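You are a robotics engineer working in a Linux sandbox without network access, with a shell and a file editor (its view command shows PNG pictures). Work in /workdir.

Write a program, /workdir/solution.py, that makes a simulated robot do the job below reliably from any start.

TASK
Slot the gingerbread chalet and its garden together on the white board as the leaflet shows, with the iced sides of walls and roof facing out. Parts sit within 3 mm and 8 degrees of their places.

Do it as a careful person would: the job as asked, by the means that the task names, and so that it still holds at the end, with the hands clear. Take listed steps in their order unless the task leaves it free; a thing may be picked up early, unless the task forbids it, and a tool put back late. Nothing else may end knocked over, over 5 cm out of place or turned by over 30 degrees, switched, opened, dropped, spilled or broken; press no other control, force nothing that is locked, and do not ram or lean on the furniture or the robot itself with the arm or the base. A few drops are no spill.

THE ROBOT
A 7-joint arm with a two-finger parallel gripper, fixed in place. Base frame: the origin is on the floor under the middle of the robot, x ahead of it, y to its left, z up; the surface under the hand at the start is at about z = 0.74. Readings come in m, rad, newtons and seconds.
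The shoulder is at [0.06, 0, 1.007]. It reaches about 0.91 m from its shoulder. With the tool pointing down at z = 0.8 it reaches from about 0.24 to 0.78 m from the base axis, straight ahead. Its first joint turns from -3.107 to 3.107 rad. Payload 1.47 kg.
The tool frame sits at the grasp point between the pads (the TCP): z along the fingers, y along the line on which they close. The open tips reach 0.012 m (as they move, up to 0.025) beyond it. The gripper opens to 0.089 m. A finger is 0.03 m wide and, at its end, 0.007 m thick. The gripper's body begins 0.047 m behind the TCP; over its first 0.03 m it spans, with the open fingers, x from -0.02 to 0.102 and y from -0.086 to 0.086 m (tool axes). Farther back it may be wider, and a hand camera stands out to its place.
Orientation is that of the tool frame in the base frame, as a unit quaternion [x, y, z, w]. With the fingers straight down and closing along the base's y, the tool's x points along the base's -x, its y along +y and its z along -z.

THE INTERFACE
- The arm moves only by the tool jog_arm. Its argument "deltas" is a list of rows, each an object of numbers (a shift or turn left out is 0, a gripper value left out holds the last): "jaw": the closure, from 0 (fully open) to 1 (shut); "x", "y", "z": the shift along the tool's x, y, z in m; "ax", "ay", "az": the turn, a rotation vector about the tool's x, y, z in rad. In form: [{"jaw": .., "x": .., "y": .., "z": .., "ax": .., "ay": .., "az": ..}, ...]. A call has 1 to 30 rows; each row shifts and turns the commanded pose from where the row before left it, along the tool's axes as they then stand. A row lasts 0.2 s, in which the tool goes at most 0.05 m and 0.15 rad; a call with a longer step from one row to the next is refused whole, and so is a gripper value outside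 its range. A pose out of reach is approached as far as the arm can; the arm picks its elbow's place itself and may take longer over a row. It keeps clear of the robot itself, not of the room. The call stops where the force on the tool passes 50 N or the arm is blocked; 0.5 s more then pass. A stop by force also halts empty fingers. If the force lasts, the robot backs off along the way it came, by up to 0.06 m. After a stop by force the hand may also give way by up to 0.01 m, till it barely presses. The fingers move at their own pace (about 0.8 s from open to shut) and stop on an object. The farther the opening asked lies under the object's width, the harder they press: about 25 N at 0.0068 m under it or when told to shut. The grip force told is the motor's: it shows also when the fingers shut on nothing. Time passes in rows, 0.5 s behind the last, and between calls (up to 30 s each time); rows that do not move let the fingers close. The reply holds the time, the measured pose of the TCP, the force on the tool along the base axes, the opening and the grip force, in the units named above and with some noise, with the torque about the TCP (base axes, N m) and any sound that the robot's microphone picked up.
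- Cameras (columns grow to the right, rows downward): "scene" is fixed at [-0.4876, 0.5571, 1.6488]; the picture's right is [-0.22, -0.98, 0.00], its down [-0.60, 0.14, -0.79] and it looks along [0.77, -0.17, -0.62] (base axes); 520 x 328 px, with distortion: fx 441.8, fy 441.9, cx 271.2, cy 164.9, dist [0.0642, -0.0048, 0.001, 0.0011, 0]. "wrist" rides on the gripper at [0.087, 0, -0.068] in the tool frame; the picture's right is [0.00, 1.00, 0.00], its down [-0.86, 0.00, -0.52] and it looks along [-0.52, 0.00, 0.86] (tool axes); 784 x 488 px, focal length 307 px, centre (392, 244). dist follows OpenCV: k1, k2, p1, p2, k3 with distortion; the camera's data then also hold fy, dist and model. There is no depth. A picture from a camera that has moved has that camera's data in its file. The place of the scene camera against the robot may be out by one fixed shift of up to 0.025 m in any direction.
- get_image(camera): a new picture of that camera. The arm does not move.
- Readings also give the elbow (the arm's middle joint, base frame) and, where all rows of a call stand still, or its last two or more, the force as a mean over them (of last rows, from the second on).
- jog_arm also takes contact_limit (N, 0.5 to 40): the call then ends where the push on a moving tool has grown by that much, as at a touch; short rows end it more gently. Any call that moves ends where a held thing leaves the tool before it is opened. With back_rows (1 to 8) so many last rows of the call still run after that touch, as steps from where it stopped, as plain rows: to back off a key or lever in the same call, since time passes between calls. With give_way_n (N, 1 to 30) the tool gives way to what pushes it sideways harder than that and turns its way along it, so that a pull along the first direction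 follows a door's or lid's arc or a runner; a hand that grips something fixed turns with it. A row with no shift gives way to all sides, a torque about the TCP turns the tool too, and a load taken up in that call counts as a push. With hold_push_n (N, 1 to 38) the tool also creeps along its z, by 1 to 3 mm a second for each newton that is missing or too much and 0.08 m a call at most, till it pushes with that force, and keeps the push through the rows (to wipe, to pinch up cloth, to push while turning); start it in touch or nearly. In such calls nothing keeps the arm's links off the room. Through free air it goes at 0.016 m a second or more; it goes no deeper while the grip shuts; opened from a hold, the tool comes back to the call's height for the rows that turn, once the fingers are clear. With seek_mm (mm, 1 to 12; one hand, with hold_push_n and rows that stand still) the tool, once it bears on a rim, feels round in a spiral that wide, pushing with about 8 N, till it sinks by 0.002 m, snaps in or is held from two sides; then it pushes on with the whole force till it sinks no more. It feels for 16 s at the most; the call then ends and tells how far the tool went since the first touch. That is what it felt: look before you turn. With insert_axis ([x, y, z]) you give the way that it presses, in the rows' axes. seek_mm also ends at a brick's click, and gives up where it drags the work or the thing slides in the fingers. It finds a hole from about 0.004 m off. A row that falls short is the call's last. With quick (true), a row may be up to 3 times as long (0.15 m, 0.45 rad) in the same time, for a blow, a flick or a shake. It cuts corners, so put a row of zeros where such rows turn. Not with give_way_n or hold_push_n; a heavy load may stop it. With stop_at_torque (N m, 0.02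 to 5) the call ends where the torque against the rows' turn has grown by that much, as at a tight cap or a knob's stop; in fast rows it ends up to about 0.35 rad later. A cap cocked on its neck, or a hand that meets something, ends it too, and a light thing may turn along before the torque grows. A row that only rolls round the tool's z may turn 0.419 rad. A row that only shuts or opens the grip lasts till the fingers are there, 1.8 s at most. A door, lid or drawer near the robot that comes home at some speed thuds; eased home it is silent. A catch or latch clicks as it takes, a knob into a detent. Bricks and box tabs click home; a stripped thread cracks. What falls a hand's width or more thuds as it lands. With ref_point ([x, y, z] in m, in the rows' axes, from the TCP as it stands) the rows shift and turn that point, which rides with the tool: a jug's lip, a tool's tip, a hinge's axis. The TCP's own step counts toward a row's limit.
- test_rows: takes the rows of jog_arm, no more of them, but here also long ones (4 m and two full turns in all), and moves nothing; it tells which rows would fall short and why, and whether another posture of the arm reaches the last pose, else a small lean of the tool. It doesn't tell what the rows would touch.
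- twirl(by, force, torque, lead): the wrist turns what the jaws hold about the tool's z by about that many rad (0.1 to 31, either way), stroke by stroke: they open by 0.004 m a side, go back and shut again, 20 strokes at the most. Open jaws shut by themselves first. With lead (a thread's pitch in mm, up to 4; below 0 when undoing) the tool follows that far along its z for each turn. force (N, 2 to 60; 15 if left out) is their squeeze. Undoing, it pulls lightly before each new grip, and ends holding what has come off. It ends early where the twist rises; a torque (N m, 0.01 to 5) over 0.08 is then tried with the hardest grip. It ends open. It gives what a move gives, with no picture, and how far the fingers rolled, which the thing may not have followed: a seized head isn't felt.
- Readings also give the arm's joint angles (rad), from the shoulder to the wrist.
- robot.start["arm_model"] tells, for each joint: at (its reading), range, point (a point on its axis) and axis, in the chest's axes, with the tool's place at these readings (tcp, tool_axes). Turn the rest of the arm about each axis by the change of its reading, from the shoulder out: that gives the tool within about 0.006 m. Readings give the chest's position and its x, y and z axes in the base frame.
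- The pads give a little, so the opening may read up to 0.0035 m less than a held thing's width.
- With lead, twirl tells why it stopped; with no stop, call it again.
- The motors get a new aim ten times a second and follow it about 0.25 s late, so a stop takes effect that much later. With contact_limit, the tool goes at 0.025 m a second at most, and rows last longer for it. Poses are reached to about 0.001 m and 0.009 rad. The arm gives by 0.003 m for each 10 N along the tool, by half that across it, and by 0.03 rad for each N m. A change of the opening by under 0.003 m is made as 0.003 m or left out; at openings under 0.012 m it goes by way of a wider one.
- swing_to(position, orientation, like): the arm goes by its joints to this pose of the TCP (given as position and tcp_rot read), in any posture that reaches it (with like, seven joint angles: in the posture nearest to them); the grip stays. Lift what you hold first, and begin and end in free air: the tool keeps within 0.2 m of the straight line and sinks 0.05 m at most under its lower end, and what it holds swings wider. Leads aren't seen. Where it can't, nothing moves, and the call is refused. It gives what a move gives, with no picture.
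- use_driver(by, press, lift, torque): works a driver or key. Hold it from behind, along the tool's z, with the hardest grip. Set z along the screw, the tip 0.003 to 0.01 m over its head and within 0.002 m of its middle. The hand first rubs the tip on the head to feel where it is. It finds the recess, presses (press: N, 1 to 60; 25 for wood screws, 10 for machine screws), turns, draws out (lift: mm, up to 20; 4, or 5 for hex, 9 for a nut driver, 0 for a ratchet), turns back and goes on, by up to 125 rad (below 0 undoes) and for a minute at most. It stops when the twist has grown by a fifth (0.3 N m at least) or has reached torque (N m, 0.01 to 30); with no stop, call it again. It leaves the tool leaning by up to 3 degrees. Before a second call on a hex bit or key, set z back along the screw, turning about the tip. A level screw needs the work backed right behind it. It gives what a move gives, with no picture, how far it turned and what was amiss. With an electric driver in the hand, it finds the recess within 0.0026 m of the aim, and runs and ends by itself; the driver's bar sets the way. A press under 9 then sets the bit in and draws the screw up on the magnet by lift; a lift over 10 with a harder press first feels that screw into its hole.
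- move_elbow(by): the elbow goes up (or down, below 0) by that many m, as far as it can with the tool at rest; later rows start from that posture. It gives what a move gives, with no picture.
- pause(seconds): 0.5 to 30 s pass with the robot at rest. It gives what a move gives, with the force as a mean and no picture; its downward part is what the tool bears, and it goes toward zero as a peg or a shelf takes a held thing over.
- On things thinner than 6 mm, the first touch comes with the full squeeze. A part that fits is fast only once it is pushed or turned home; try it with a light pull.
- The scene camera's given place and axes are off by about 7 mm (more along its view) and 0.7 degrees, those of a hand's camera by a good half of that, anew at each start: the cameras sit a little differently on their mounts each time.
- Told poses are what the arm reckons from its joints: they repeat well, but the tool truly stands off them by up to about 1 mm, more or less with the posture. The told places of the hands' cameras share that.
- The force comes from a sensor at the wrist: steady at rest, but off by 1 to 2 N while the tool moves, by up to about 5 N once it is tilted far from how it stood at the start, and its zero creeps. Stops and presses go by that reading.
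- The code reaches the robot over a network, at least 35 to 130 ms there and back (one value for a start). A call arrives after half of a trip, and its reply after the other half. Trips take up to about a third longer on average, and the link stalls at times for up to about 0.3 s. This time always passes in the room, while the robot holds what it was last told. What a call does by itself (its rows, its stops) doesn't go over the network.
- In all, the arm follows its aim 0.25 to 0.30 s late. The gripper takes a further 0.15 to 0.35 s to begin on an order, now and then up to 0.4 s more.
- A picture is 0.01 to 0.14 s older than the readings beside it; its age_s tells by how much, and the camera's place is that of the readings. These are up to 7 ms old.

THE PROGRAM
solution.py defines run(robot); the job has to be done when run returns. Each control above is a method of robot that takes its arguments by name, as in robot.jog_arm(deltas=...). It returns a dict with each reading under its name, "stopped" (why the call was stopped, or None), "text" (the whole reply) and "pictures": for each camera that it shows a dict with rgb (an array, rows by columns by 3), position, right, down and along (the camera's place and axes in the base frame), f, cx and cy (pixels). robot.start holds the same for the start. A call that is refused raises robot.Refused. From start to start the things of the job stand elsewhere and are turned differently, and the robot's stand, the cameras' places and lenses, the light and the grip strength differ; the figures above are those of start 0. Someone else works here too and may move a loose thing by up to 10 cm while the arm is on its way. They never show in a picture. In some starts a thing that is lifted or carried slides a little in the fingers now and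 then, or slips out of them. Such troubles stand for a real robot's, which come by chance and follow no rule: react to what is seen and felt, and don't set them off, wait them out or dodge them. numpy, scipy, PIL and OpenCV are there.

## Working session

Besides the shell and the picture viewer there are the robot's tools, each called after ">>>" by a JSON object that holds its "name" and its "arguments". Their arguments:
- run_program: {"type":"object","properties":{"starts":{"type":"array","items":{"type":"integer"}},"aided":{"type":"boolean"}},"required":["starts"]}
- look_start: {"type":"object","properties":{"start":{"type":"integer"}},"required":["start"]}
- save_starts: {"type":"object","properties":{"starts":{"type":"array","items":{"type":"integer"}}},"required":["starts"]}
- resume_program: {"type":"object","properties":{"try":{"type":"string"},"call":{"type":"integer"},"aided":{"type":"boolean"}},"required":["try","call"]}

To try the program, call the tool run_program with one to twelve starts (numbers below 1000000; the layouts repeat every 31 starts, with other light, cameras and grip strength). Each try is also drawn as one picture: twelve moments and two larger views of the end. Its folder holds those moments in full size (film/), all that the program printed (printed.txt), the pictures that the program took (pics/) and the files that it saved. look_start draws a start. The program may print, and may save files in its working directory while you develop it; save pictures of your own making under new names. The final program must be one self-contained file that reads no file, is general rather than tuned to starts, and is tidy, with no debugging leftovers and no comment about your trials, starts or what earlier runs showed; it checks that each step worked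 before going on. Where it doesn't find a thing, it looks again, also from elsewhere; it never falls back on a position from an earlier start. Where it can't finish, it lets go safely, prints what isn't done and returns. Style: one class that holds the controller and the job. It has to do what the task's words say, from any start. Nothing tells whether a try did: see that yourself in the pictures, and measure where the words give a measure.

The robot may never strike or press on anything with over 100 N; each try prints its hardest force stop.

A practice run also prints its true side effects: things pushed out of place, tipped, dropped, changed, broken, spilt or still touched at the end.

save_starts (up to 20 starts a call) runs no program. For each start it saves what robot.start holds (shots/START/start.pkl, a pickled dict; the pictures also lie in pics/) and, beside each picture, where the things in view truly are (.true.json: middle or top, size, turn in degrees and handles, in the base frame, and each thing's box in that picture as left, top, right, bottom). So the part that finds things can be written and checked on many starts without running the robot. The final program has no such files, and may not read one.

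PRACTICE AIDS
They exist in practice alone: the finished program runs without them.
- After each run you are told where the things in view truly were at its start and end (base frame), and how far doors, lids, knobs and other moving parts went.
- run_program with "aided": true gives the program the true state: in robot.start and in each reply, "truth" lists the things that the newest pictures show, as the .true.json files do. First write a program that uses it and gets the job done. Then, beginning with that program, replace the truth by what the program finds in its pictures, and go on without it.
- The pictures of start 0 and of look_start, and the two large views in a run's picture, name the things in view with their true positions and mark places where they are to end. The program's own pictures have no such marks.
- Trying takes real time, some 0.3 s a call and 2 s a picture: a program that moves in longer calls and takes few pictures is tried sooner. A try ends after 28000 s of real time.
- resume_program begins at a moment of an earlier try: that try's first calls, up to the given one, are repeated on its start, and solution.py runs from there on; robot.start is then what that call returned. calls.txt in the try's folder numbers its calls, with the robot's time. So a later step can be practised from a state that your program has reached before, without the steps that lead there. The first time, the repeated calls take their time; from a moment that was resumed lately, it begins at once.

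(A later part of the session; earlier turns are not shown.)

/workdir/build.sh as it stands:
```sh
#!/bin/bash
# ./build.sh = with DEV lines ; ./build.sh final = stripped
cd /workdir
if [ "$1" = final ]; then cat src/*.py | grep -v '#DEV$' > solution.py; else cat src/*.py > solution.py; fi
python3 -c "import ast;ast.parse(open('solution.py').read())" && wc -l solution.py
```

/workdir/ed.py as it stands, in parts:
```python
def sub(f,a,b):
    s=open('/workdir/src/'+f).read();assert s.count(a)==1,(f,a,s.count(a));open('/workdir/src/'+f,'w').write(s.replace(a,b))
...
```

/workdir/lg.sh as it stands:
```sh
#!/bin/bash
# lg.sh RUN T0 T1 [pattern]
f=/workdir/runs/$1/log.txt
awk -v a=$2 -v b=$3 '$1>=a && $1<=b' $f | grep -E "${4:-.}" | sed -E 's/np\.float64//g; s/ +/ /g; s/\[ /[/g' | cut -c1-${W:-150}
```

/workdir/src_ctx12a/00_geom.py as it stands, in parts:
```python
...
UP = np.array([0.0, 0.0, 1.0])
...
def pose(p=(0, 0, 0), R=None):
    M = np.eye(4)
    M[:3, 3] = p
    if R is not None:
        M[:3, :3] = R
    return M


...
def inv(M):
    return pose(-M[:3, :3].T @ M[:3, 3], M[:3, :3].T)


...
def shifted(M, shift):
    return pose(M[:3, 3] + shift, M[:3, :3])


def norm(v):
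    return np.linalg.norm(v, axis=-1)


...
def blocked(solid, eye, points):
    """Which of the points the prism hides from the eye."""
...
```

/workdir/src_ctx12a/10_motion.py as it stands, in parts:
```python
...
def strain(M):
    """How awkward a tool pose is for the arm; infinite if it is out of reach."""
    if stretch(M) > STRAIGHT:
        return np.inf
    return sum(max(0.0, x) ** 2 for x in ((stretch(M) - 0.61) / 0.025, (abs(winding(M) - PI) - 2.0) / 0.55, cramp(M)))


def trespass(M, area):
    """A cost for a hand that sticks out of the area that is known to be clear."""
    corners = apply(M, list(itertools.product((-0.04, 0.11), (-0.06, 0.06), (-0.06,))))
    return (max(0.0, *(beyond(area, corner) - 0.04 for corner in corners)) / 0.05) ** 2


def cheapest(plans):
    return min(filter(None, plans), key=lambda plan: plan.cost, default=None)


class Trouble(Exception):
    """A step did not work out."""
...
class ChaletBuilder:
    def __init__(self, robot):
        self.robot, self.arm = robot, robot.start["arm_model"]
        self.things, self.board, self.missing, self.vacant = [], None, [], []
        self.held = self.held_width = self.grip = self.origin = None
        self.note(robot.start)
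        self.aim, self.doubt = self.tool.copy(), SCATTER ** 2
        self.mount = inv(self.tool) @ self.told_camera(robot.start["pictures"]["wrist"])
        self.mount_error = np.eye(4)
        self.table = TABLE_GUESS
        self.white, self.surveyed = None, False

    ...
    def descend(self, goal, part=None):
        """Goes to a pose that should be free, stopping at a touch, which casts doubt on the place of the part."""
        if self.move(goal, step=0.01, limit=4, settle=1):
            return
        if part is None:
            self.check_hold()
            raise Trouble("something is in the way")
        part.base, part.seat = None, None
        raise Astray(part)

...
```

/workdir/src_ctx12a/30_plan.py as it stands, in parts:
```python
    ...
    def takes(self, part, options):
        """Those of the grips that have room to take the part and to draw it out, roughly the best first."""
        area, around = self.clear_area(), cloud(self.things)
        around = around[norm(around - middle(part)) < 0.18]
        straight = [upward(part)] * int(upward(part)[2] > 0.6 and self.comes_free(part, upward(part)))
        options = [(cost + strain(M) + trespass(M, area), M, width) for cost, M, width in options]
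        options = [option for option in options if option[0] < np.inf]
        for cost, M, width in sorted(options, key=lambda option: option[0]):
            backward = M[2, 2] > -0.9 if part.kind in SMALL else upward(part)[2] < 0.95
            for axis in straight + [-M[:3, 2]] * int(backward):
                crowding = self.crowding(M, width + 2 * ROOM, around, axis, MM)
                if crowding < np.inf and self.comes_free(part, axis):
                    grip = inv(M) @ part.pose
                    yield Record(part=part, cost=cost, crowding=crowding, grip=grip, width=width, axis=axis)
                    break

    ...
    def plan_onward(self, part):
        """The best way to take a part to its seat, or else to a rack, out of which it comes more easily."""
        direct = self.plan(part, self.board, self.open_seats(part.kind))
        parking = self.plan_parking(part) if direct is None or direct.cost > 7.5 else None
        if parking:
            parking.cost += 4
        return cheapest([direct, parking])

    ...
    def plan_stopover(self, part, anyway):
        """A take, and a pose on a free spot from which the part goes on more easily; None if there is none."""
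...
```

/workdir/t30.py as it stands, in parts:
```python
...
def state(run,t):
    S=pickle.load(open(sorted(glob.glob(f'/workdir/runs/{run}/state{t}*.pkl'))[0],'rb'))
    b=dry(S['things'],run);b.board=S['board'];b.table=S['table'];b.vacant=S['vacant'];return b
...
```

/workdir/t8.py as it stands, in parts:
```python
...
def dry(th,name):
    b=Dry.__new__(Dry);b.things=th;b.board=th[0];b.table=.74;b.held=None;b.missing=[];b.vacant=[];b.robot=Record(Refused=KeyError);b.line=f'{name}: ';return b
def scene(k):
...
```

View /workdir/v/a.png

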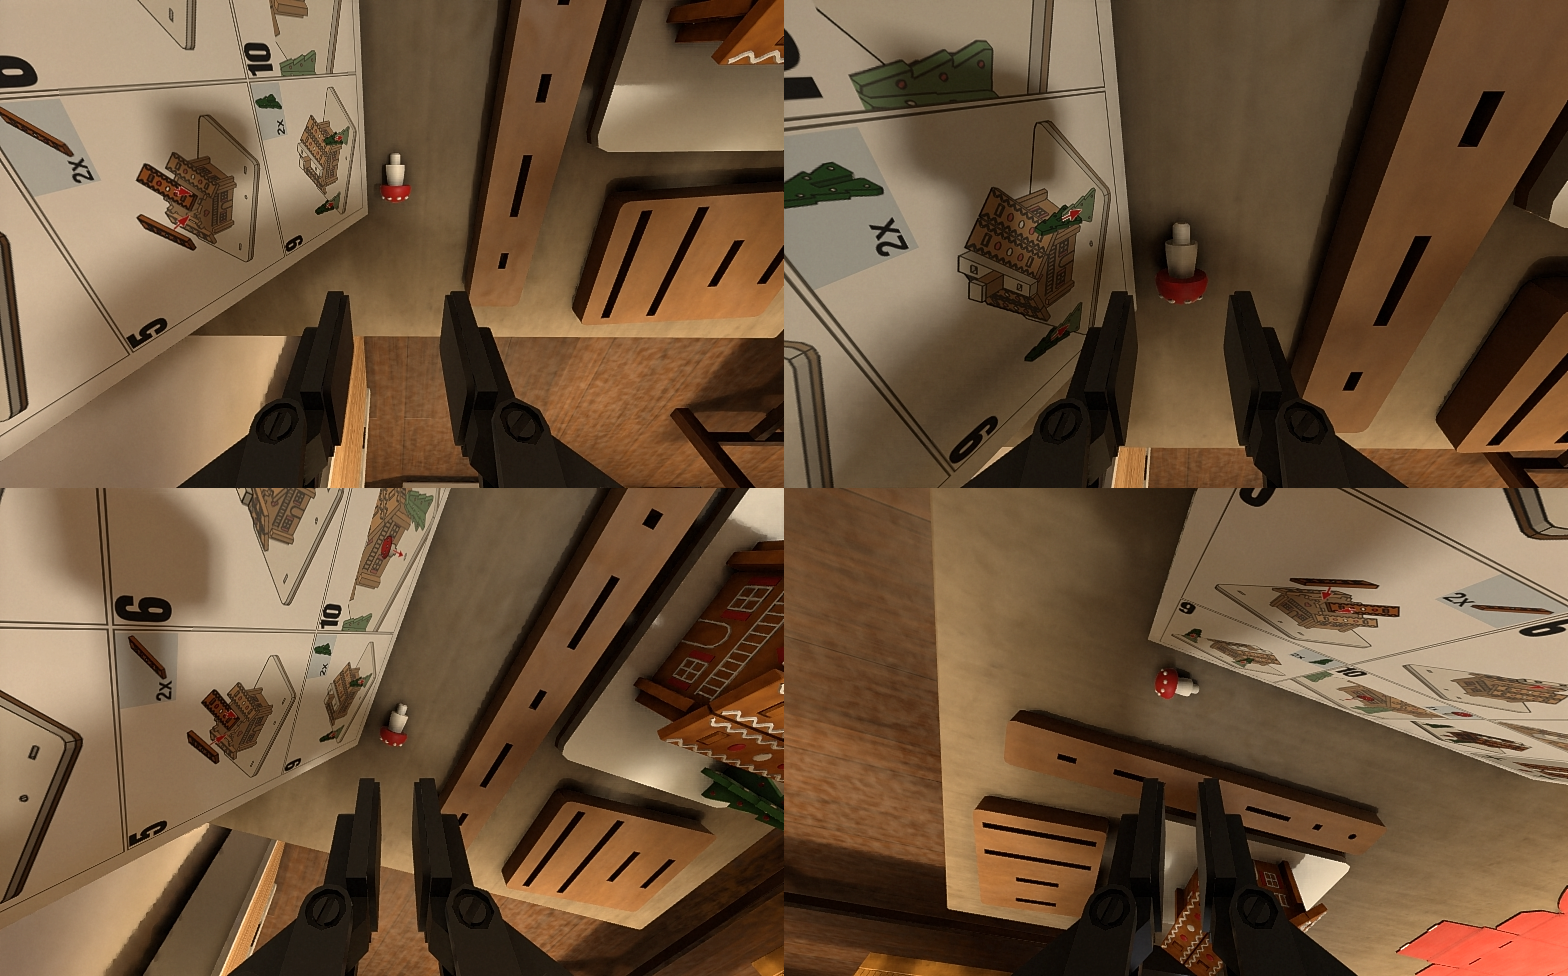

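```bash
cd /workdir && python3 - <<'E'
exec(open('ed.py').read())
sub('10_motion.py','''def cheapest(plans):''','''def repetition(M, blocked):
    """A cost for a grip that is much like one on the way to which the hand met something."""
    return sum(3 * (M[:3, 1] @ other[:3, 1]) ** 8 for other in blocked if norm(M[:3, 3] - other[:3, 3]) < 0.025)


def cheapest(plans):''')
sub('10_motion.py','''self.things, self.board, self.missing, self.vacant = [], None, [], []''','''self.things, self.board, self.missing, self.vacant, self.blocked = [], None, [], [], []''')
sub('10_motion.py','''            raise Trouble("something is in the way")
''','''            raise Trouble("something is in the way")
        self.blocked.append(goal)
''')
sub('30_plan.py','''        options = [(cost + strain(M) + trespass(M, area), M, width) for cost, M, width in options]
''','''        options = [(cost + strain(M) + trespass(M, area) + repetition(M, self.blocked), M, width)
                   for cost, M, width in options]
''')
s=open('t8.py').read().replace('b.missing=[];b.vacant=[]','b.missing=[];b.blocked=[];b.vacant=[]');open('t8.py','w').write(s)
E
cat > t61.py <<'E'
exec(open('/workdir/t30.py').read().split("if __name__=='__main__':\n    b=state")[0])
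b=state('039_start215','01204');f=[t for t in b.things if t.kind=='toadstool'][0]
for i in range(4):
    p=b.plan_stopover(f,False);t=p[0];M=f.pose@inv(t.grip)
    print(round(t.cost,2),round(t.width*1000),M[:3,0],M[:3,2],b.plan_onward(f) and b.plan_onward(f).cost);b.blocked.append(shifted(M,UP*.003))
E
python3 t61.py; cat resume.sh
```

```text
0.3 25 [-0. -1. -0.] [-0. -0. -1.] 20.25587757141158
3.19 25 [-0.17 -0.98 -0.  ] [-0. -0. -1.] 23.255665638913843
3.28 39 [0.91 0.   0.42] [ 0.42 -0.   -0.91] 25.894581514023095
3.99 28 [-0.5   0.87 -0.  ] [-0. -0. -1.] 25.894581514023095
#!/bin/bash
# ./resume.sh RUN T [epilogue.py] : solution.py = src + state of that run's checkpoint at time T; prints the call number
cd /workdir
python3 - "$@" <<'PY'
import sys,glob,base64,zlib,pickle
run,T=sys.argv[1],float(sys.argv[2])
d=f'runs/{run}'
f=min(glob.glob(d+'/state*.pkl'),key=lambda f:abs(float(f.split('state')[1][:-4])-T));t=float(f.split('state')[1][:-4])
st=pickle.load(open(f,'rb'))
for th in st['things']+[x for g in st['missing'] for x in g]+[x for x in [st['origin']] if x]: th.shape=None
blob=base64.b64encode(zlib.compress(pickle.dumps(st))).decode()
calls=[l.split() for l in open(d+'/calls.txt')]
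calls=[c for c in calls if c[0].isdigit()]
k=min(range(len(calls)),key=lambda i:abs(float(calls[i][1])-t))
while k+1<len(calls) and calls[k+1][3]=='get_image' and 0: k+=1
src=''.join(open(x).read() for x in sorted(glob.glob('src/*.py')))
src+=f'''

def restored(robot):
    import pickle,zlib,base64
    b=ChaletBuilder.__new__(ChaletBuilder);b.__dict__.update(pickle.loads(zlib.decompress(base64.b64decode("{blob}"))));b.robot=robot
    for t in b.things+[x for g in b.missing for x in g]: t.shape=SHAPES[t.kind]
    b.__dict__.setdefault('doubt',1e-6);b.__dict__.setdefault('vacant',[])
    b.rest();b.aim=b.tool.copy()
    return b
def run(robot):
    restored(robot).assemble()
'''
if len(sys.argv)>3: src+=open(sys.argv[3]).read()
open('solution.py','w').write(src)
print(d,f,'call',calls[k])
PY
```

```bash
cd /workdir && sed -i 's/return sum(3 \* (M\[:3, 1\]/return sum(5 * (M[:3, 1]/' src/10_motion.py && sed -i "s/b.__dict__.setdefault('vacant',\[\])/b.__dict__.setdefault('vacant',[]);b.__dict__.setdefault('blocked',[])/" resume.sh && python3 t61.py && ./resume.sh 039_start215 1152
```

```text
0.3 25 [-0. -1. -0.] [-0. -0. -1.] 20.25587757141158
3.28 39 [0.91 0.   0.42] [ 0.42 -0.   -0.91] 25.255524350582018
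4.27 28 [-0.5   0.87 -0.  ] [-0. -0. -1.] 25.255524350582018
4.9 25 [-0.34 -0.94 -0.  ] [-0. -0. -1.] 26.867214458001587
runs/039_start215 runs/039_start215/state01152.7.pkl call ['943', '1152.7', 's', 'jog_arm']
```

>>> {"name": "resume_program", "arguments": {"try": "039_start215", "call": 943, "aided": true}}

```text
start 215: the program ran to its end; ended at 1393 s after 141 calls; force stops 0; side effects: none; picture: runs/040_start215/film.png
truly, at the start (base frame, m): gingerbread board middle [0.447, 0.077, 0.748], turned -89.0 degrees; gingerbread side wall middle [0.349, 0.305, 0.783], turned -86.0 degrees; gingerbread gable middle [0.439, 0.312, 0.798], turned -86.0 degrees; gingerbread side wall middle [0.394, 0.308, 0.783], turned -86.0 degrees; gingerbread gable middle [0.484, 0.315, 0.798], turned -86.0 degrees; gingerbread roof plank middle [0.313, -0.179, 0.744], turned 178.0 degrees; gingerbread roof plank middle [0.293, -0.003, 0.744], turned 176.0 degrees; gingerbread roof plank middle [0.637, -0.195, 0.744], turned -10.0 degrees; gingerbread roof plank middle [0.425, -0.132, 0.744], turned 131.0 degrees; sugar ridge beam middle [0.537, -0.157, 0.746], turned 4.0 degrees; red-dotted fir half middle [0.597, 0.305, 0.789], turned -90.0 degrees; white-dotted fir half middle [0.597, 0.235, 0.784], turned -90.0 degrees; red-dotted fir half middle [0.597, 0.165, 0.789], turned -90.0 degrees; white-dotted fir half middle [0.597, 0.095, 0.784], turned -90.0 degrees; gingerbread chimney middle [0.658, -0.071, 0.759], turned -103.0 degrees; marzipan toadstool middle [0.657, 0.16, 0.759], turned -117.0 degrees
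truly, at the end (base frame, m): gingerbread board middle [0.447, 0.077, 0.748], turned -89.0 degrees; gingerbread side wall middle [0.472, 0.124, 0.777], turned -179.0 degrees; gingerbread gable middle [0.431, 0.078, 0.802], turned -89.0 degrees; gingerbread side wall middle [0.473, 0.032, 0.777], turned 1.0 degrees; gingerbread gable middle [0.515, 0.079, 0.802], turned 91.0 degrees; gingerbread roof plank middle [0.474, 0.052, 0.834], turned 91.0 degrees; gingerbread roof plank middle [0.472, 0.134, 0.819], turned -89.0 degrees; gingerbread roof plank middle [0.473, 0.106, 0.834], turned -89.0 degrees; gingerbread roof plank middle [0.474, 0.023, 0.819], turned 91.0 degrees; sugar ridge beam middle [0.473, 0.079, 0.845], turned -89.0 degrees; red-dotted fir half middle [0.387, -0.02, 0.783], turned -89.0 degrees; white-dotted fir half middle [0.384, 0.174, 0.788], turned -179.0 degrees; red-dotted fir half middle [0.384, 0.173, 0.783], turned -89.0 degrees; white-dotted fir half middle [0.387, -0.02, 0.788], turned 1.0 degrees; gingerbread chimney middle [0.473, 0.078, 0.862], turned 91.0 degrees; marzipan toadstool middle [0.376, 0.041, 0.766], turned 95.0 degrees
the toadstool is not where it was
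```

```bash
cd /workdir && W=170 ./lg.sh 040_start215 1085 1400 'PLAN|TROUBLE|STOPOVER|confirm|clasp|DOWN|EARLY|pick|hold' | head -40; ./build.sh final; awk 'length>120{print FILENAME": "FNR}' solution.py; rm -rf src_ctx12a; cp -r src src_ctx12a; md5sum solution.py
```

```text
1153.8 STOPOVER ((0.3046238786310841), 0.0, (0.025402529228802262), array([0., 0., 1.]), array([0.29327572, 0.00740704, 0.7477723 ]))
1175.5 pick err [0.9 0.2 0.6] tilt 73 yaw -170.0
1181.5 pick err [0.5 0.4 0.7] tilt 73 yaw -170.0
1184.1 EARLY stopped in row 5: the force on the tool changed by as much as was asked; the commanded pose now lies on the row's line, as far along as the tool got [] [0.67
1184.1 TROUBLE the toadstool is not where it was
1201.8 confirm toadstool 1.33 [0.7 0.23 0.75] [-0.96 -0. 0.29] err [1. 0.4 0.8] tilt 73 yaw -170.0 None
1201.8 STOPOVER ((3.279014511475095), 0.0, (0.03853669838647561), array([0., 0., 1.]), array([0.41874935, -0.12481882, 0.74747867]))
1225.7 pick err [0.8 0.4 0.8] tilt 73 yaw -170.0
1231.4 pick err [0.1 0.1 0.8] tilt 73 yaw -170.0
1241.4 clasp 36.8 0.1 [-0.17 -0.24 2.02]
1244.2 clasp 36.0 0.1 [0.3 -0.29 0.98]
1246.4 clasp 35.2 0.5 [0.25 -0.23 1.03]
1248.9 clasp 34.0 0.6 [0.18 -0.15 1.17]
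1251.3 clasp 32.4 0.3 [0.18 -0.12 1.23]
1253.7 clasp 31.6 0.2 [0.19 -0.22 1.29]
1256.2 clasp 31.2 1.7 [0.24 -0.2 1.14]
1258.6 clasp 31.2 1.7 [0.21 -0.31 0.95]
1260.8 clasp 31.2 2.0 [0.18 -0.24 1.07]
1326.3 confirm toadstool 1.26 [0.42 -0.13 0.75] [-0.96 -0. 0.29] err [0.2 0.6 0.5] tilt 73 yaw 72.0 None
1326.3 PLAN toadstool 8.08 0.0 [-0. 0. 0.04 -0. -2.79 -0. ] board
1340.1 pick err [0.4 0.4 0.5] tilt 73 yaw 72.0
1345.9 pick err [0.6 0. 0.5] tilt 73 yaw 72.0
1354.3 clasp 25.2 2.0 [0.58 0.16 1.12]
1388.2 EARLY stopped in row 1: the held thing left the tool; the commanded pose is now the measured one [] [-0.49 -0.34 0.83 3.03 -0.15 0.12 -2.15] 24.8 1.7
1389.3 hold? 24.8 2.2
1389.3 DOWN toadstool [0. 0. 0.] 0.08 short 0.0
2177 solution.py
f6c8d05e005481042fa3a2d939bb98d6  solution.py
```

>>> {"name": "run_program", "arguments": {"starts": [310,311,312,313,314,315,316,317,318,319,320,321], "aided": false}}

```text
start 310: the program ran to its end; ended at 1722 s after 1323 calls; force stops 0; side effects: none; picture: runs/041_start310/film.png
truly, at the start (base frame, m): gingerbread board middle [0.462, 0.318, 0.748], turned -46.0 degrees; gingerbread side wall middle [0.201, 0.411, 0.783], turned -29.0 degrees; gingerbread gable middle [0.245, 0.49, 0.798], turned -29.0 degrees; gingerbread side wall middle [0.223, 0.45, 0.783], turned -29.0 degrees; gingerbread gable middle [0.267, 0.529, 0.798], turned -29.0 degrees; gingerbread roof plank middle [0.573, -0.007, 0.744], turned 64.0 degrees; gingerbread roof plank middle [0.553, 0.107, 0.744], turned 43.0 degrees; gingerbread roof plank middle [0.607, 0.149, 0.744], turned 47.0 degrees; gingerbread roof plank middle [0.707, 0.284, 0.744], turned 51.0 degrees; sugar ridge beam middle [0.782, 0.15, 0.746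], turned 31.0 degrees; red-dotted fir half middle [0.354, 0.64, 0.789], turned -46.0 degrees; white-dotted fir half middle [0.402, 0.59, 0.784], turned -46.0 degrees; red-dotted fir half middle [0.451, 0.54, 0.789], turned -46.0 degrees; white-dotted fir half middle [0.5, 0.489, 0.784], turned -46.0 degrees; gingerbread chimney middle [0.428, 0.481, 0.759], turned 127.0 degrees; marzipan toadstool middle [0.643, 0.233, 0.759], turned -168.0 degrees
truly, at the end (base frame, m): gingerbread board middle [0.462, 0.318, 0.748], turned -46.0 degrees; gingerbread side wall middle [0.512, 0.302, 0.777], turned 44.0 degrees; gingerbread gable middle [0.45, 0.306, 0.802], turned -46.0 degrees; gingerbread side wall middle [0.448, 0.369, 0.777], turned -136.0 degrees; gingerbread gable middle [0.511, 0.364, 0.802], turned 134.0 degrees; gingerbread roof plank middle [0.462, 0.355, 0.834], turned 134.0 degrees; gingerbread roof plank middle [0.441, 0.375, 0.819], turned 134.0 degrees; gingerbread roof plank middle [0.518, 0.295, 0.819], turned 134.0 degrees; gingerbread roof plank middle [0.499, 0.316, 0.834], turned 134.0 degrees; sugar ridge beam middle [0.481, 0.336, 0.845], turned 134.0 degrees; red-dotted fir half middle [0.485, 0.205, 0.783], turned -46.0 degrees; white-dotted fir half middle [0.35, 0.345, 0.788], turned -136.0 degrees; red-dotted fir half middle [0.35, 0.345, 0.783], turned -46.0 degrees; white-dotted fir half middle [0.485, 0.205, 0.788], turned 44.0 degrees; gingerbread chimney middle [0.481, 0.336, 0.862], turned -136.0 degrees; marzipan toadstool middle [0.435, 0.242, 0.766], turned 145.0 degrees
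the chimney is not where it was
done

start 311: the program ran to its end; ended at 1235 s after 1020 calls; force stops 0; side effects: none; picture: runs/041_start311/film.png
truly, at the start (base frame, m): gingerbread board middle [0.45, -0.08, 0.748], turned -89.0 degrees; gingerbread side wall middle [0.325, 0.159, 0.783], turned -86.0 degrees; gingerbread gable middle [0.415, 0.165, 0.798], turned -86.0 degrees; gingerbread side wall middle [0.37, 0.162, 0.783], turned -86.0 degrees; gingerbread gable middle [0.46, 0.167, 0.798], turned -86.0 degrees; gingerbread roof plank middle [0.291, -0.408, 0.744], turned 167.0 degrees; gingerbread roof plank middle [0.363, -0.336, 0.744], turned -8.0 degrees; gingerbread roof plank middle [0.29, -0.249, 0.744], turned 11.0 degrees; gingerbread roof plank middle [0.437, -0.331, 0.744], turned -166.0 degrees; sugar ridge beam middle [0.567, -0.311, 0.746], turned -2.0 degrees; red-dotted fir half middle [0.613, 0.134, 0.789], turned -89.0 degrees; white-dotted fir half middle [0.614, 0.064, 0.784], turned -89.0 degrees; red-dotted fir half middle [0.615, -0.006, 0.789], turned -89.0 degrees; white-dotted fir half middle [0.616, -0.076, 0.784], turned -89.0 degrees; gingerbread chimney middle [0.545, 0.115, 0.759], turned 110.0 degrees; marzipan toadstool middle [0.297, -0.169, 0.759], turned -85.0 degrees
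truly, at the end (base frame, m): gingerbread board middle [0.45, -0.08, 0.748], turned -89.0 degrees; gingerbread side wall middle [0.477, -0.126, 0.777], turned 1.0 degrees; gingerbread gable middle [0.434, -0.081, 0.802], turned -89.0 degrees; gingerbread side wall middle [0.475, -0.034, 0.777], turned -179.0 degrees; gingerbread gable middle [0.518, -0.079, 0.802], turned 91.0 degrees; gingerbread roof plank middle [0.476, -0.053, 0.834], turned -89.0 degrees; gingerbread roof plank middle [0.477, -0.136, 0.819], turned 91.0 degrees; gingerbread roof plank middle [0.477, -0.107, 0.834], turned 91.0 degrees; gingerbread roof plank middle [0.475, -0.024, 0.819], turned -89.0 degrees; sugar ridge beam middle [0.476, -0.08, 0.845], turned -89.0 degrees; red-dotted fir half middle [0.387, 0.016, 0.783], turned 91.0 degrees; white-dotted fir half middle [0.386, 0.016, 0.788], turned 1.0 degrees; red-dotted fir half middle [0.39, -0.178, 0.783], turned 91.0 degrees; white-dotted fir half middle [0.39, -0.178, 0.788], turned -179.0 degrees; gingerbread chimney middle [0.477, -0.079, 0.862], turned -89.0 degrees; marzipan toadstool middle [0.379, -0.117, 0.766], turned 69.0 degrees
done

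start 312: the program ran to its end; ended at 1856 s after 1516 calls; force stops 0; side effects: none; picture: runs/041_start312/film.png
truly, at the start (base frame, m): gingerbread board middle [0.433, 0.282, 0.748], turned 32.0 degrees; gingerbread side wall middle [0.259, 0.441, 0.783], turned -44.0 degrees; gingerbread gable middle [0.322, 0.506, 0.798], turned -44.0 degrees; gingerbread side wall middle [0.291, 0.474, 0.783], turned -44.0 degrees; gingerbread gable middle [0.353, 0.538, 0.798], turned -44.0 degrees; gingerbread roof plank middle [0.552, 0.012, 0.744], turned 27.0 degrees; gingerbread roof plank middle [0.73, 0.251, 0.744], turned 110.0 degrees; gingerbread roof plank middle [0.605, 0.138, 0.744], turned -142.0 degrees; gingerbread roof plank middle [0.65, 0.185, 0.744], turned 41.0 degrees; sugar ridge beam middle [0.848, 0.19, 0.746], turned -161.0 degrees; red-dotted fir half middle [0.459, 0.564, 0.789], turned -47.0 degrees; white-dotted fir half middle [0.506, 0.512, 0.784], turned -47.0 degrees; red-dotted fir half middle [0.554, 0.461, 0.789], turned -47.0 degrees; white-dotted fir half middle [0.601, 0.409, 0.784], turned -47.0 degrees; gingerbread chimney middle [0.566, 0.1, 0.759], turned 141.0 degrees; marzipan toadstool middle [0.442, 0.067, 0.759], turned -26.0 degrees
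truly, at the end (base frame, m): gingerbread board middle [0.433, 0.282, 0.748], turned 32.0 degrees; gingerbread side wall middle [0.381, 0.279, 0.777], turned -58.0 degrees; gingerbread gable middle [0.442, 0.268, 0.802], turned 32.0 degrees; gingerbread side wall middle [0.459, 0.328, 0.777], turned 122.0 degrees; gingerbread gable middle [0.397, 0.339, 0.802], turned -148.0 degrees; gingerbread roof plank middle [0.372, 0.274, 0.819], turned 32.0 degrees; gingerbread roof plank middle [0.396, 0.289, 0.834], turned 32.0 degrees; gingerbread roof plank middle [0.443, 0.317, 0.834], turned 32.0 degrees; gingerbread roof plank middle [0.467, 0.332, 0.819], turned -148.0 degrees; sugar ridge beam middle [0.419, 0.303, 0.845], turned -148.0 degrees; red-dotted fir half middle [0.384, 0.178, 0.783], turned 33.0 degrees; white-dotted fir half middle [0.384, 0.178, 0.788], turned 123.0 degrees; red-dotted fir half middle [0.549, 0.281, 0.783], turned -148.0 degrees; white-dotted fir half middle [0.548, 0.281, 0.788], turned 122.0 degrees; gingerbread chimney middle [0.419, 0.303, 0.862], turned 122.0 degrees; fir holder middle [0.557, 0.457, 0.751], turned -47.0 degrees
the toadstool is not where it was
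done

start 313: the program ran to its end; ended at 1660 s after 1237 calls; force stops 0; side effects: none; picture: runs/041_start313/film.png
truly, at the start (base frame, m): gingerbread board middle [0.35, 0.401, 0.748], turned -44.0 degrees; gingerbread side wall middle [0.098, 0.47, 0.783], turned -42.0 degrees; gingerbread gable middle [0.158, 0.537, 0.798], turned -42.0 degrees; gingerbread side wall middle [0.128, 0.504, 0.783], turned -42.0 degrees; gingerbread gable middle [0.188, 0.571, 0.798], turned -42.0 degrees; gingerbread roof plank middle [0.426, 0.152, 0.744], turned 52.0 degrees; gingerbread roof plank middle [0.477, 0.194, 0.744], turned 43.0 degrees; gingerbread roof plank middle [0.524, 0.23, 0.744], turned 52.0 degrees; gingerbread roof plank middle [0.555, 0.295, 0.744], turned 42.0 degrees; sugar ridge beam middle [0.589, 0.327, 0.746], turned -138.0 degrees; red-dotted fir half middle [0.354, 0.641, 0.789], turned -42.0 degrees; white-dotted fir half middle [0.406, 0.594, 0.784], turned -42.0 degrees; red-dotted fir half middle [0.458, 0.548, 0.789], turned -42.0 degrees; white-dotted fir half middle [0.51, 0.501, 0.784], turned -42.0 degrees; gingerbread chimney middle [0.462, 0.288, 0.75], turned 54.0 degrees; marzipan toadstool middle [0.444, 0.505, 0.759], turned -43.0 degrees
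truly, at the end (base frame, m): gingerbread board middle [0.35, 0.401, 0.748], turned -44.0 degrees; gingerbread side wall middle [0.335, 0.451, 0.777], turned -134.0 degrees; gingerbread gable middle [0.338, 0.389, 0.802], turned -44.0 degrees; gingerbread gable middle [0.397, 0.449, 0.802], turned 136.0 degrees; gingerbread roof plank middle [0.349, 0.438, 0.834], turned -44.0 degrees; gingerbread roof plank middle [0.407, 0.38, 0.819], turned -44.0 degrees; gingerbread roof plank middle [0.387, 0.4, 0.834], turned -44.0 degrees; gingerbread roof plank middle [0.328, 0.458, 0.819], turned -44.0 degrees; sugar ridge beam middle [0.368, 0.419, 0.845], turned 136.0 degrees; red-dotted fir half middle [0.376, 0.289, 0.783], turned -44.0 degrees; white-dotted fir half middle [0.375, 0.289, 0.788], turned -134.0 degrees; red-dotted fir half middle [0.238, 0.425, 0.783], turned -44.0 degrees; white-dotted fir half middle [0.238, 0.425, 0.788], turned 46.0 degrees; gingerbread chimney middle [0.368, 0.419, 0.862], turned 136.0 degrees; marzipan toadstool middle [0.326, 0.324, 0.766], turned 64.0 degrees; wall holder middle [0.143, 0.52, 0.751], turned -42.0 degrees
the beam slipped out of the fingers
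the white_fir slipped out of the fingers
done

start 314: the program ran to its end; ended at 1766 s after 1334 calls; force stops 0; side effects: none; picture: runs/041_start314/film.png
truly, at the start (base frame, m): gingerbread board middle [0.298, 0.349, 0.748], turned -41.0 degrees; gingerbread side wall middle [0.097, 0.487, 0.783], turned -39.0 degrees; gingerbread gable middle [0.154, 0.557, 0.798], turned -39.0 degrees; gingerbread side wall middle [0.125, 0.522, 0.783], turned -39.0 degrees; gingerbread gable middle [0.182, 0.591, 0.798], turned -39.0 degrees; gingerbread roof plank middle [0.412, 0.077, 0.744], turned 50.0 degrees; gingerbread roof plank middle [0.425, 0.162, 0.744], turned 44.0 degrees; gingerbread roof plank middle [0.491, 0.187, 0.744], turned 47.0 degrees; gingerbread roof plank middle [0.526, 0.222, 0.744], turned 45.0 degrees; sugar ridge beam middle [0.632, 0.364, 0.746], turned 47.0 degrees; red-dotted fir half middle [0.308, 0.662, 0.789], turned -53.0 degrees; white-dotted fir half middle [0.35, 0.606, 0.784], turned -53.0 degrees; red-dotted fir half middle [0.392, 0.55, 0.789], turned -53.0 degrees; white-dotted fir half middle [0.434, 0.494, 0.784], turned -53.0 degrees; gingerbread chimney middle [0.604, 0.167, 0.75], turned -33.0 degrees; marzipan toadstool middle [0.494, 0.13, 0.759], turned -134.0 degrees
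truly, at the end (base frame, m): gingerbread board middle [0.298, 0.349, 0.748], turned -41.0 degrees; gingerbread side wall middle [0.349, 0.338, 0.777], turned 49.0 degrees; gingerbread gable middle [0.287, 0.337, 0.802], turned -41.0 degrees; gingerbread side wall middle [0.28, 0.399, 0.777], turned -131.0 degrees; gingerbread gable middle [0.342, 0.401, 0.802], turned 139.0 degrees; gingerbread roof plank middle [0.295, 0.387, 0.834], turned -41.0 degrees; gingerbread roof plank middle [0.335, 0.352, 0.834], turned -41.0 degrees; gingerbread roof plank middle [0.356, 0.332, 0.819], turned 139.0 degrees; gingerbread roof plank middle [0.273, 0.406, 0.819], turned 139.0 degrees; sugar ridge beam middle [0.315, 0.37, 0.845], turned -41.0 degrees; red-dotted fir half middle [0.33, 0.239, 0.783], turned -41.0 degrees; white-dotted fir half middle [0.184, 0.366, 0.788], turned -131.0 degrees; red-dotted fir half middle [0.184, 0.367, 0.783], turned -41.0 degrees; white-dotted fir half middle [0.33, 0.239, 0.788], turned -131.0 degrees; gingerbread chimney middle [0.315, 0.37, 0.862], turned 139.0 degrees; marzipan toadstool middle [0.278, 0.272, 0.766], turned -23.0 degrees
the plank slipped out of the fingers
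the beam slipped out of the fingers
done

start 315: the program ran to its end; ended at 1263 s after 1020 calls; force stops 0; side effects: none; picture: runs/041_start315/film.png
truly, at the start (base frame, m): gingerbread board middle [0.315, 0.336, 0.748], turned -48.0 degrees; gingerbread side wall middle [0.075, 0.482, 0.783], turned -46.0 degrees; gingerbread gable middle [0.14, 0.544, 0.798], turned -46.0 degrees; gingerbread side wall middle [0.108, 0.513, 0.783], turned -46.0 degrees; gingerbread gable middle [0.173, 0.575, 0.798], turned -46.0 degrees; gingerbread roof plank middle [0.398, 0.08, 0.744], turned -152.0 degrees; gingerbread roof plank middle [0.465, 0.114, 0.744], turned 42.0 degrees; gingerbread roof plank middle [0.499, 0.173, 0.744], turned 49.0 degrees; gingerbread roof plank middle [0.535, 0.231, 0.744], turned 43.0 degrees; sugar ridge beam middle [0.676, 0.245, 0.746], turned -16.0 degrees; red-dotted fir half middle [0.278, 0.632, 0.789], turned -45.0 degrees; white-dotted fir half middle [0.327, 0.583, 0.784], turned -45.0 degrees; red-dotted fir half middle [0.377, 0.533, 0.789], turned -45.0 degrees; white-dotted fir half middle [0.426, 0.483, 0.784], turned -45.0 degrees; gingerbread chimney middle [0.562, 0.262, 0.759], turned 9.0 degrees; marzipan toadstool middle [0.343, 0.646, 0.759], turned 14.0 degrees
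truly, at the end (base frame, m): gingerbread board middle [0.315, 0.336, 0.748], turned -48.0 degrees; gingerbread gable middle [0.303, 0.325, 0.802], turned -48.0 degrees; gingerbread side wall middle [0.365, 0.319, 0.777], turned 42.0 degrees; gingerbread gable middle [0.365, 0.381, 0.802], turned 132.0 degrees; gingerbread roof plank middle [0.297, 0.394, 0.819], turned 132.0 degrees; gingerbread roof plank middle [0.316, 0.373, 0.834], turned -48.0 degrees; gingerbread roof plank middle [0.371, 0.311, 0.819], turned 132.0 degrees; gingerbread roof plank middle [0.352, 0.333, 0.834], turned -48.0 degrees; sugar ridge beam middle [0.335, 0.353, 0.845], turned -48.0 degrees; red-dotted fir half middle [0.333, 0.223, 0.783], turned -48.0 degrees; white-dotted fir half middle [0.204, 0.367, 0.788], turned -138.0 degrees; red-dotted fir half middle [0.204, 0.367, 0.783], turned -48.0 degrees; white-dotted fir half middle [0.333, 0.222, 0.788], turned -138.0 degrees; gingerbread chimney middle [0.334, 0.352, 0.862], turned -138.0 degrees; marzipan toadstool middle [0.286, 0.261, 0.766], turned -97.0 degrees; fir holder middle [0.38, 0.529, 0.751], turned -45.0 degrees
the beam is not where it was
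done

start 316: the program ran to its end; ended at 4020 s after 1953 calls; force stops 0; side effects: none; picture: runs/041_start316/film.png
truly, at the start (base frame, m): gingerbread board middle [0.282, 0.416, 0.748], turned -47.0 degrees; gingerbread side wall middle [0.035, 0.479, 0.783], turned -39.0 degrees; gingerbread gable middle [0.092, 0.549, 0.798], turned -39.0 degrees; gingerbread side wall middle [0.064, 0.514, 0.783], turned -39.0 degrees; gingerbread gable middle [0.12, 0.584, 0.798], turned -39.0 degrees; gingerbread roof plank middle [0.393, 0.118, 0.744], turned 33.0 degrees; gingerbread roof plank middle [0.595, 0.352, 0.744], turned -151.0 degrees; gingerbread roof plank middle [0.418, 0.234, 0.744], turned -119.0 degrees; gingerbread roof plank middle [0.251, 0.23, 0.744], turned 41.0 degrees; sugar ridge beam middle [0.456, 0.279, 0.746], turned -134.0 degrees; red-dotted fir half middle [0.275, 0.692, 0.789], turned -43.0 degrees; white-dotted fir half middle [0.326, 0.644, 0.784], turned -43.0 degrees; red-dotted fir half middle [0.377, 0.596, 0.789], turned -43.0 degrees; white-dotted fir half middle [0.428, 0.548, 0.784], turned -43.0 degrees; gingerbread chimney middle [0.187, 0.726, 0.759], turned 87.0 degrees; marzipan toadstool middle [0.582, 0.388, 0.767], turned 128.0 degrees
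truly, at the end (base frame, m): gingerbread board middle [0.281, 0.417, 0.748], turned -47.0 degrees; gingerbread side wall middle [0.269, 0.467, 0.777], turned -137.0 degrees; gingerbread gable middle [0.27, 0.405, 0.802], turned -47.0 degrees; gingerbread side wall middle [0.332, 0.4, 0.777], turned 43.0 degrees; gingerbread gable middle [0.331, 0.462, 0.802], turned 133.0 degrees; gingerbread roof plank middle [0.338, 0.393, 0.819], turned -47.0 degrees; gingerbread roof plank middle [0.319, 0.414, 0.834], turned 133.0 degrees; gingerbread roof plank middle [0.282, 0.453, 0.834], turned 133.0 degrees; gingerbread roof plank middle [0.262, 0.474, 0.819], turned 133.0 degrees; sugar ridge beam middle [0.286, 0.42, 0.819], turned 134.0 degrees; red-dotted fir half middle [0.275, 0.692, 0.789], turned -43.0 degrees; white-dotted fir half middle [0.326, 0.644, 0.784], turned -43.0 degrees; red-dotted fir half middle [0.377, 0.596, 0.789], turned -43.0 degrees; white-dotted fir half middle [0.428, 0.548, 0.784], turned -43.0 degrees; marzipan toadstool middle [0.036, 0.479, 0.772], turned -179.0 degrees; wall holder middle [0.078, 0.532, 0.751], turned -39.0 degrees
the plank slipped out of the fingers
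the chimney is not where it was
the chimney is not where it was
no chimney is in sight
no chimney is in sight
not done: chimney, red-dotted fir halves, white-dotted fir halves, toadstool

start 317: the program ran to its end; ended at 1807 s after 1345 calls; force stops 0; side effects: none; picture: runs/041_start317/film.png
truly, at the start (base frame, m): gingerbread board middle [0.419, 0.307, 0.748], turned 35.0 degrees; gingerbread side wall middle [0.196, 0.403, 0.783], turned -27.0 degrees; gingerbread gable middle [0.237, 0.483, 0.798], turned -27.0 degrees; gingerbread side wall middle [0.217, 0.443, 0.783], turned -27.0 degrees; gingerbread gable middle [0.258, 0.523, 0.798], turned -27.0 degrees; gingerbread roof plank middle [0.517, 0.044, 0.744], turned 48.0 degrees; gingerbread roof plank middle [0.57, 0.147, 0.744], turned -121.0 degrees; gingerbread roof plank middle [0.727, 0.265, 0.744], turned 143.0 degrees; gingerbread roof plank middle [0.634, 0.206, 0.744], turned 48.0 degrees; sugar ridge beam middle [0.805, 0.164, 0.746], turned -56.0 degrees; red-dotted fir half middle [0.408, 0.614, 0.789], turned -47.0 degrees; white-dotted fir half middle [0.456, 0.563, 0.784], turned -47.0 degrees; red-dotted fir half middle [0.504, 0.512, 0.789], turned -47.0 degrees; white-dotted fir half middle [0.551, 0.46, 0.784], turned -47.0 degrees; gingerbread chimney middle [0.275, 0.354, 0.75], turned -143.0 degrees; marzipan toadstool middle [0.534, 0.031, 0.767], turned -102.0 degrees
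truly, at the end (base frame, m): gingerbread board middle [0.419, 0.306, 0.748], turned 35.0 degrees; gingerbread side wall middle [0.368, 0.3, 0.777], turned -55.0 degrees; gingerbread gable middle [0.43, 0.292, 0.802], turned 35.0 degrees; gingerbread side wall middle [0.443, 0.353, 0.777], turned 125.0 degrees; gingerbread gable middle [0.381, 0.361, 0.802], turned -145.0 degrees; gingerbread roof plank middle [0.384, 0.311, 0.834], turned -145.0 degrees; gingerbread roof plank middle [0.45, 0.359, 0.819], turned 35.0 degrees; gingerbread roof plank middle [0.427, 0.342, 0.834], turned 35.0 degrees; gingerbread roof plank middle [0.36, 0.295, 0.819], turned -145.0 degrees; sugar ridge beam middle [0.406, 0.326, 0.845], turned 35.0 degrees; red-dotted fir half middle [0.376, 0.2, 0.783], turned -145.0 degrees; white-dotted fir half middle [0.535, 0.311, 0.788], turned 125.0 degrees; red-dotted fir half middle [0.534, 0.311, 0.783], turned -145.0 degrees; white-dotted fir half middle [0.376, 0.2, 0.788], turned 125.0 degrees; gingerbread chimney middle [0.406, 0.326, 0.862], turned 125.0 degrees; marzipan toadstool middle [0.49, 0.269, 0.766], turned 112.0 degrees
the chimney is not where it was
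done

start 318: the program ran to its end; ended at 1304 s after 1085 calls; force stops 0; side effects: none; picture: runs/041_start318/film.png
truly, at the start (base frame, m): gingerbread board middle [0.394, 0.366, 0.748], turned -48.0 degrees; gingerbread side wall middle [0.144, 0.444, 0.783], turned -44.0 degrees; gingerbread gable middle [0.206, 0.509, 0.798], turned -44.0 degrees; gingerbread side wall middle [0.175, 0.477, 0.783], turned -44.0 degrees; gingerbread gable middle [0.237, 0.542, 0.798], turned -44.0 degrees; gingerbread roof plank middle [0.373, 0.169, 0.744], turned -141.0 degrees; gingerbread roof plank middle [0.51, 0.138, 0.744], turned -116.0 degrees; gingerbread roof plank middle [0.56, 0.194, 0.744], turned 53.0 degrees; gingerbread roof plank middle [0.616, 0.25, 0.744], turned 55.0 degrees; sugar ridge beam middle [0.756, 0.249, 0.746], turned 139.0 degrees; red-dotted fir half middle [0.389, 0.595, 0.789], turned -42.0 degrees; white-dotted fir half middle [0.44, 0.548, 0.784], turned -42.0 degrees; red-dotted fir half middle [0.492, 0.501, 0.789], turned -42.0 degrees; white-dotted fir half middle [0.544, 0.454, 0.784], turned -42.0 degrees; gingerbread chimney middle [0.5, 0.238, 0.759], turned -41.0 degrees; marzipan toadstool middle [0.845, 0.208, 0.75], turned -129.0 degrees
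truly, at the end (base frame, m): gingerbread board middle [0.394, 0.366, 0.748], turned -48.0 degrees; gingerbread side wall middle [0.443, 0.349, 0.777], turned 42.0 degrees; gingerbread gable middle [0.381, 0.354, 0.802], turned -48.0 degrees; gingerbread side wall middle [0.382, 0.417, 0.777], turned -138.0 degrees; gingerbread gable middle [0.444, 0.411, 0.802], turned 132.0 degrees; gingerbread roof plank middle [0.375, 0.424, 0.819], turned -48.0 degrees; gingerbread roof plank middle [0.395, 0.403, 0.834], turned -48.0 degrees; gingerbread roof plank middle [0.431, 0.363, 0.834], turned -48.0 degrees; gingerbread roof plank middle [0.45, 0.341, 0.819], turned 132.0 degrees; sugar ridge beam middle [0.413, 0.383, 0.845], turned 132.0 degrees; red-dotted fir half middle [0.284, 0.397, 0.783], turned 132.0 degrees; white-dotted fir half middle [0.284, 0.397, 0.788], turned -138.0 degrees; red-dotted fir half middle [0.413, 0.252, 0.783], turned 132.0 degrees; white-dotted fir half middle [0.413, 0.252, 0.788], turned 42.0 degrees; gingerbread chimney middle [0.413, 0.383, 0.862], turned -48.0 degrees; marzipan toadstool middle [0.365, 0.291, 0.766], turned 68.0 degrees
done

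start 319: the program ran to its end; ended at 1861 s after 1405 calls; force stops 0; side effects: none; picture: runs/041_start319/film.png
truly, at the start (base frame, m): gingerbread board middle [0.4, 0.354, 0.748], turned -49.0 degrees; gingerbread side wall middle [0.195, 0.493, 0.783], turned -38.0 degrees; gingerbread gable middle [0.251, 0.563, 0.798], turned -38.0 degrees; gingerbread side wall middle [0.223, 0.528, 0.783], turned -38.0 degrees; gingerbread gable middle [0.279, 0.599, 0.798], turned -38.0 degrees; gingerbread roof plank middle [0.424, 0.124, 0.744], turned 47.0 degrees; gingerbread roof plank middle [0.527, 0.109, 0.744], turned 34.0 degrees; gingerbread roof plank middle [0.566, 0.187, 0.744], turned 42.0 degrees; gingerbread roof plank middle [0.613, 0.241, 0.744], turned 47.0 degrees; sugar ridge beam middle [0.696, 0.277, 0.746], turned 88.0 degrees; red-dotted fir half middle [0.374, 0.654, 0.789], turned -44.0 degrees; white-dotted fir half middle [0.424, 0.605, 0.784], turned -44.0 degrees; red-dotted fir half middle [0.475, 0.556, 0.789], turned -44.0 degrees; white-dotted fir half middle [0.525, 0.507, 0.784], turned -44.0 degrees; gingerbread chimney middle [0.472, 0.445, 0.759], turned -103.0 degrees; marzipan toadstool middle [0.668, 0.175, 0.75], turned -77.0 degrees
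truly, at the end (base frame, m): gingerbread board middle [0.4, 0.354, 0.748], turned -49.0 degrees; gingerbread side wall middle [0.449, 0.336, 0.777], turned 41.0 degrees; gingerbread gable middle [0.387, 0.344, 0.802], turned -49.0 degrees; gingerbread side wall middle [0.389, 0.406, 0.777], turned -139.0 degrees; gingerbread gable middle [0.451, 0.398, 0.802], turned 131.0 degrees; gingerbread roof plank middle [0.455, 0.329, 0.819], turned 131.0 degrees; gingerbread roof plank middle [0.401, 0.392, 0.834], turned -49.0 degrees; gingerbread roof plank middle [0.383, 0.413, 0.819], turned 131.0 degrees; gingerbread roof plank middle [0.436, 0.351, 0.834], turned -49.0 degrees; sugar ridge beam middle [0.419, 0.372, 0.845], turned 131.0 degrees; red-dotted fir half middle [0.416, 0.24, 0.783], turned -49.0 degrees; white-dotted fir half middle [0.416, 0.24, 0.788], turned 42.0 degrees; red-dotted fir half middle [0.289, 0.387, 0.783], turned -50.0 degrees; white-dotted fir half middle [0.289, 0.387, 0.788], turned -140.0 degrees; gingerbread chimney middle [0.419, 0.372, 0.862], turned -139.0 degrees; marzipan toadstool middle [0.369, 0.28, 0.766], turned 89.0 degrees
the toadstool slipped out of the fingers
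done

start 320: the program ran to its end; ended at 2342 s after 1582 calls; force stops 0; side effects: none; picture: runs/041_start320/film.png
truly, at the start (base frame, m): gingerbread board middle [0.394, 0.306, 0.748], turned -43.0 degrees; gingerbread side wall middle [0.139, 0.368, 0.783], turned -36.0 degrees; gingerbread gable middle [0.192, 0.44, 0.798], turned -36.0 degrees; gingerbread side wall middle [0.166, 0.404, 0.783], turned -36.0 degrees; gingerbread gable middle [0.219, 0.477, 0.798], turned -36.0 degrees; gingerbread roof plank middle [0.309, 0.158, 0.744], turned -129.0 degrees; gingerbread roof plank middle [0.498, 0.015, 0.744], turned 19.0 degrees; gingerbread roof plank middle [0.563, 0.082, 0.744], turned 38.0 degrees; gingerbread roof plank middle [0.614, 0.162, 0.744], turned 34.0 degrees; sugar ridge beam middle [0.644, 0.239, 0.746], turned 48.0 degrees; red-dotted fir half middle [0.36, 0.564, 0.789], turned -47.0 degrees; white-dotted fir half middle [0.408, 0.513, 0.784], turned -47.0 degrees; red-dotted fir half middle [0.456, 0.462, 0.789], turned -47.0 degrees; white-dotted fir half middle [0.505, 0.411, 0.784], turned -47.0 degrees; gingerbread chimney middle [0.704, 0.254, 0.759], turned -160.0 degrees; marzipan toadstool middle [0.364, 0.139, 0.759], turned 173.0 degrees
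truly, at the end (base frame, m): gingerbread board middle [0.394, 0.306, 0.748], turned -43.0 degrees; gingerbread side wall middle [0.445, 0.294, 0.777], turned 47.0 degrees; gingerbread gable middle [0.382, 0.294, 0.802], turned -43.0 degrees; gingerbread side wall middle [0.377, 0.356, 0.777], turned -133.0 degrees; gingerbread gable middle [0.439, 0.356, 0.802], turned 137.0 degrees; gingerbread roof plank middle [0.43, 0.306, 0.834], turned -43.0 degrees; gingerbread roof plank middle [0.452, 0.287, 0.819], turned -43.0 degrees; gingerbread roof plank middle [0.391, 0.343, 0.834], turned -43.0 degrees; gingerbread roof plank middle [0.37, 0.363, 0.819], turned -43.0 degrees; sugar ridge beam middle [0.411, 0.326, 0.845], turned -43.0 degrees; red-dotted fir half middle [0.281, 0.326, 0.783], turned 137.0 degrees; white-dotted fir half middle [0.281, 0.326, 0.788], turned -133.0 degrees; red-dotted fir half middle [0.423, 0.195, 0.783], turned 137.0 degrees; white-dotted fir half middle [0.424, 0.195, 0.788], turned -133.0 degrees; gingerbread chimney middle [0.411, 0.325, 0.862], turned 137.0 degrees; marzipan toadstool middle [0.371, 0.229, 0.766], turned -54.0 degrees
the plank slipped out of the fingers
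the board is not where it was
the board is not where it was
the board is not where it was
the board is not where it was
the red_fir slipped out of the fingers
the red_fir slipped out of the fingers
done

start 321: the program ran to its end; ended at 1274 s after 1027 calls; force stops 0; side effects: none; picture: runs/041_start321/film.png
truly, at the start (base frame, m): gingerbread board middle [0.364, 0.322, 0.748], turned -45.0 degrees; gingerbread side wall middle [0.135, 0.412, 0.783], turned -48.0 degrees; gingerbread gable middle [0.202, 0.473, 0.798], turned -48.0 degrees; gingerbread side wall middle [0.168, 0.442, 0.783], turned -48.0 degrees; gingerbread gable middle [0.235, 0.503, 0.798], turned -48.0 degrees; gingerbread roof plank middle [0.487, 0.042, 0.744], turned 46.0 degrees; gingerbread roof plank middle [0.646, 0.302, 0.744], turned 137.0 degrees; gingerbread roof plank middle [0.515, 0.156, 0.744], turned 48.0 degrees; gingerbread roof plank middle [0.579, 0.21, 0.744], turned 36.0 degrees; sugar ridge beam middle [0.718, 0.208, 0.746], turned 49.0 degrees; red-dotted fir half middle [0.319, 0.619, 0.789], turned -44.0 degrees; white-dotted fir half middle [0.37, 0.571, 0.784], turned -44.0 degrees; red-dotted fir half middle [0.42, 0.522, 0.789], turned -44.0 degrees; white-dotted fir half middle [0.47, 0.474, 0.784], turned -44.0 degrees; gingerbread chimney middle [0.572, 0.09, 0.759], turned 36.0 degrees; marzipan toadstool middle [0.223, 0.289, 0.759], turned 60.0 degrees
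truly, at the end (base frame, m): gingerbread board middle [0.364, 0.322, 0.748], turned -45.0 degrees; gingerbread side wall middle [0.349, 0.372, 0.777], turned -135.0 degrees; gingerbread gable middle [0.352, 0.31, 0.802], turned -45.0 degrees; gingerbread side wall middle [0.414, 0.307, 0.777], turned 45.0 degrees; gingerbread gable middle [0.411, 0.37, 0.802], turned 135.0 degrees; gingerbread roof plank middle [0.401, 0.321, 0.834], turned 135.0 degrees; gingerbread roof plank middle [0.363, 0.359, 0.834], turned 135.0 degrees; gingerbread roof plank middle [0.42, 0.3, 0.819], turned 135.0 degrees; gingerbread roof plank middle [0.342, 0.379, 0.819], turned 135.0 degrees; sugar ridge beam middle [0.381, 0.339, 0.845], turned -45.0 degrees; red-dotted fir half middle [0.252, 0.346, 0.783], turned 135.0 degrees; white-dotted fir half middle [0.252, 0.346, 0.788], turned -135.0 degrees; red-dotted fir half middle [0.389, 0.209, 0.783], turned 135.0 degrees; white-dotted fir half middle [0.389, 0.208, 0.788], turned -135.0 degrees; gingerbread chimney middle [0.381, 0.34, 0.862], turned -45.0 degrees; marzipan toadstool middle [0.339, 0.245, 0.766], turned -47.0 degrees
done
```

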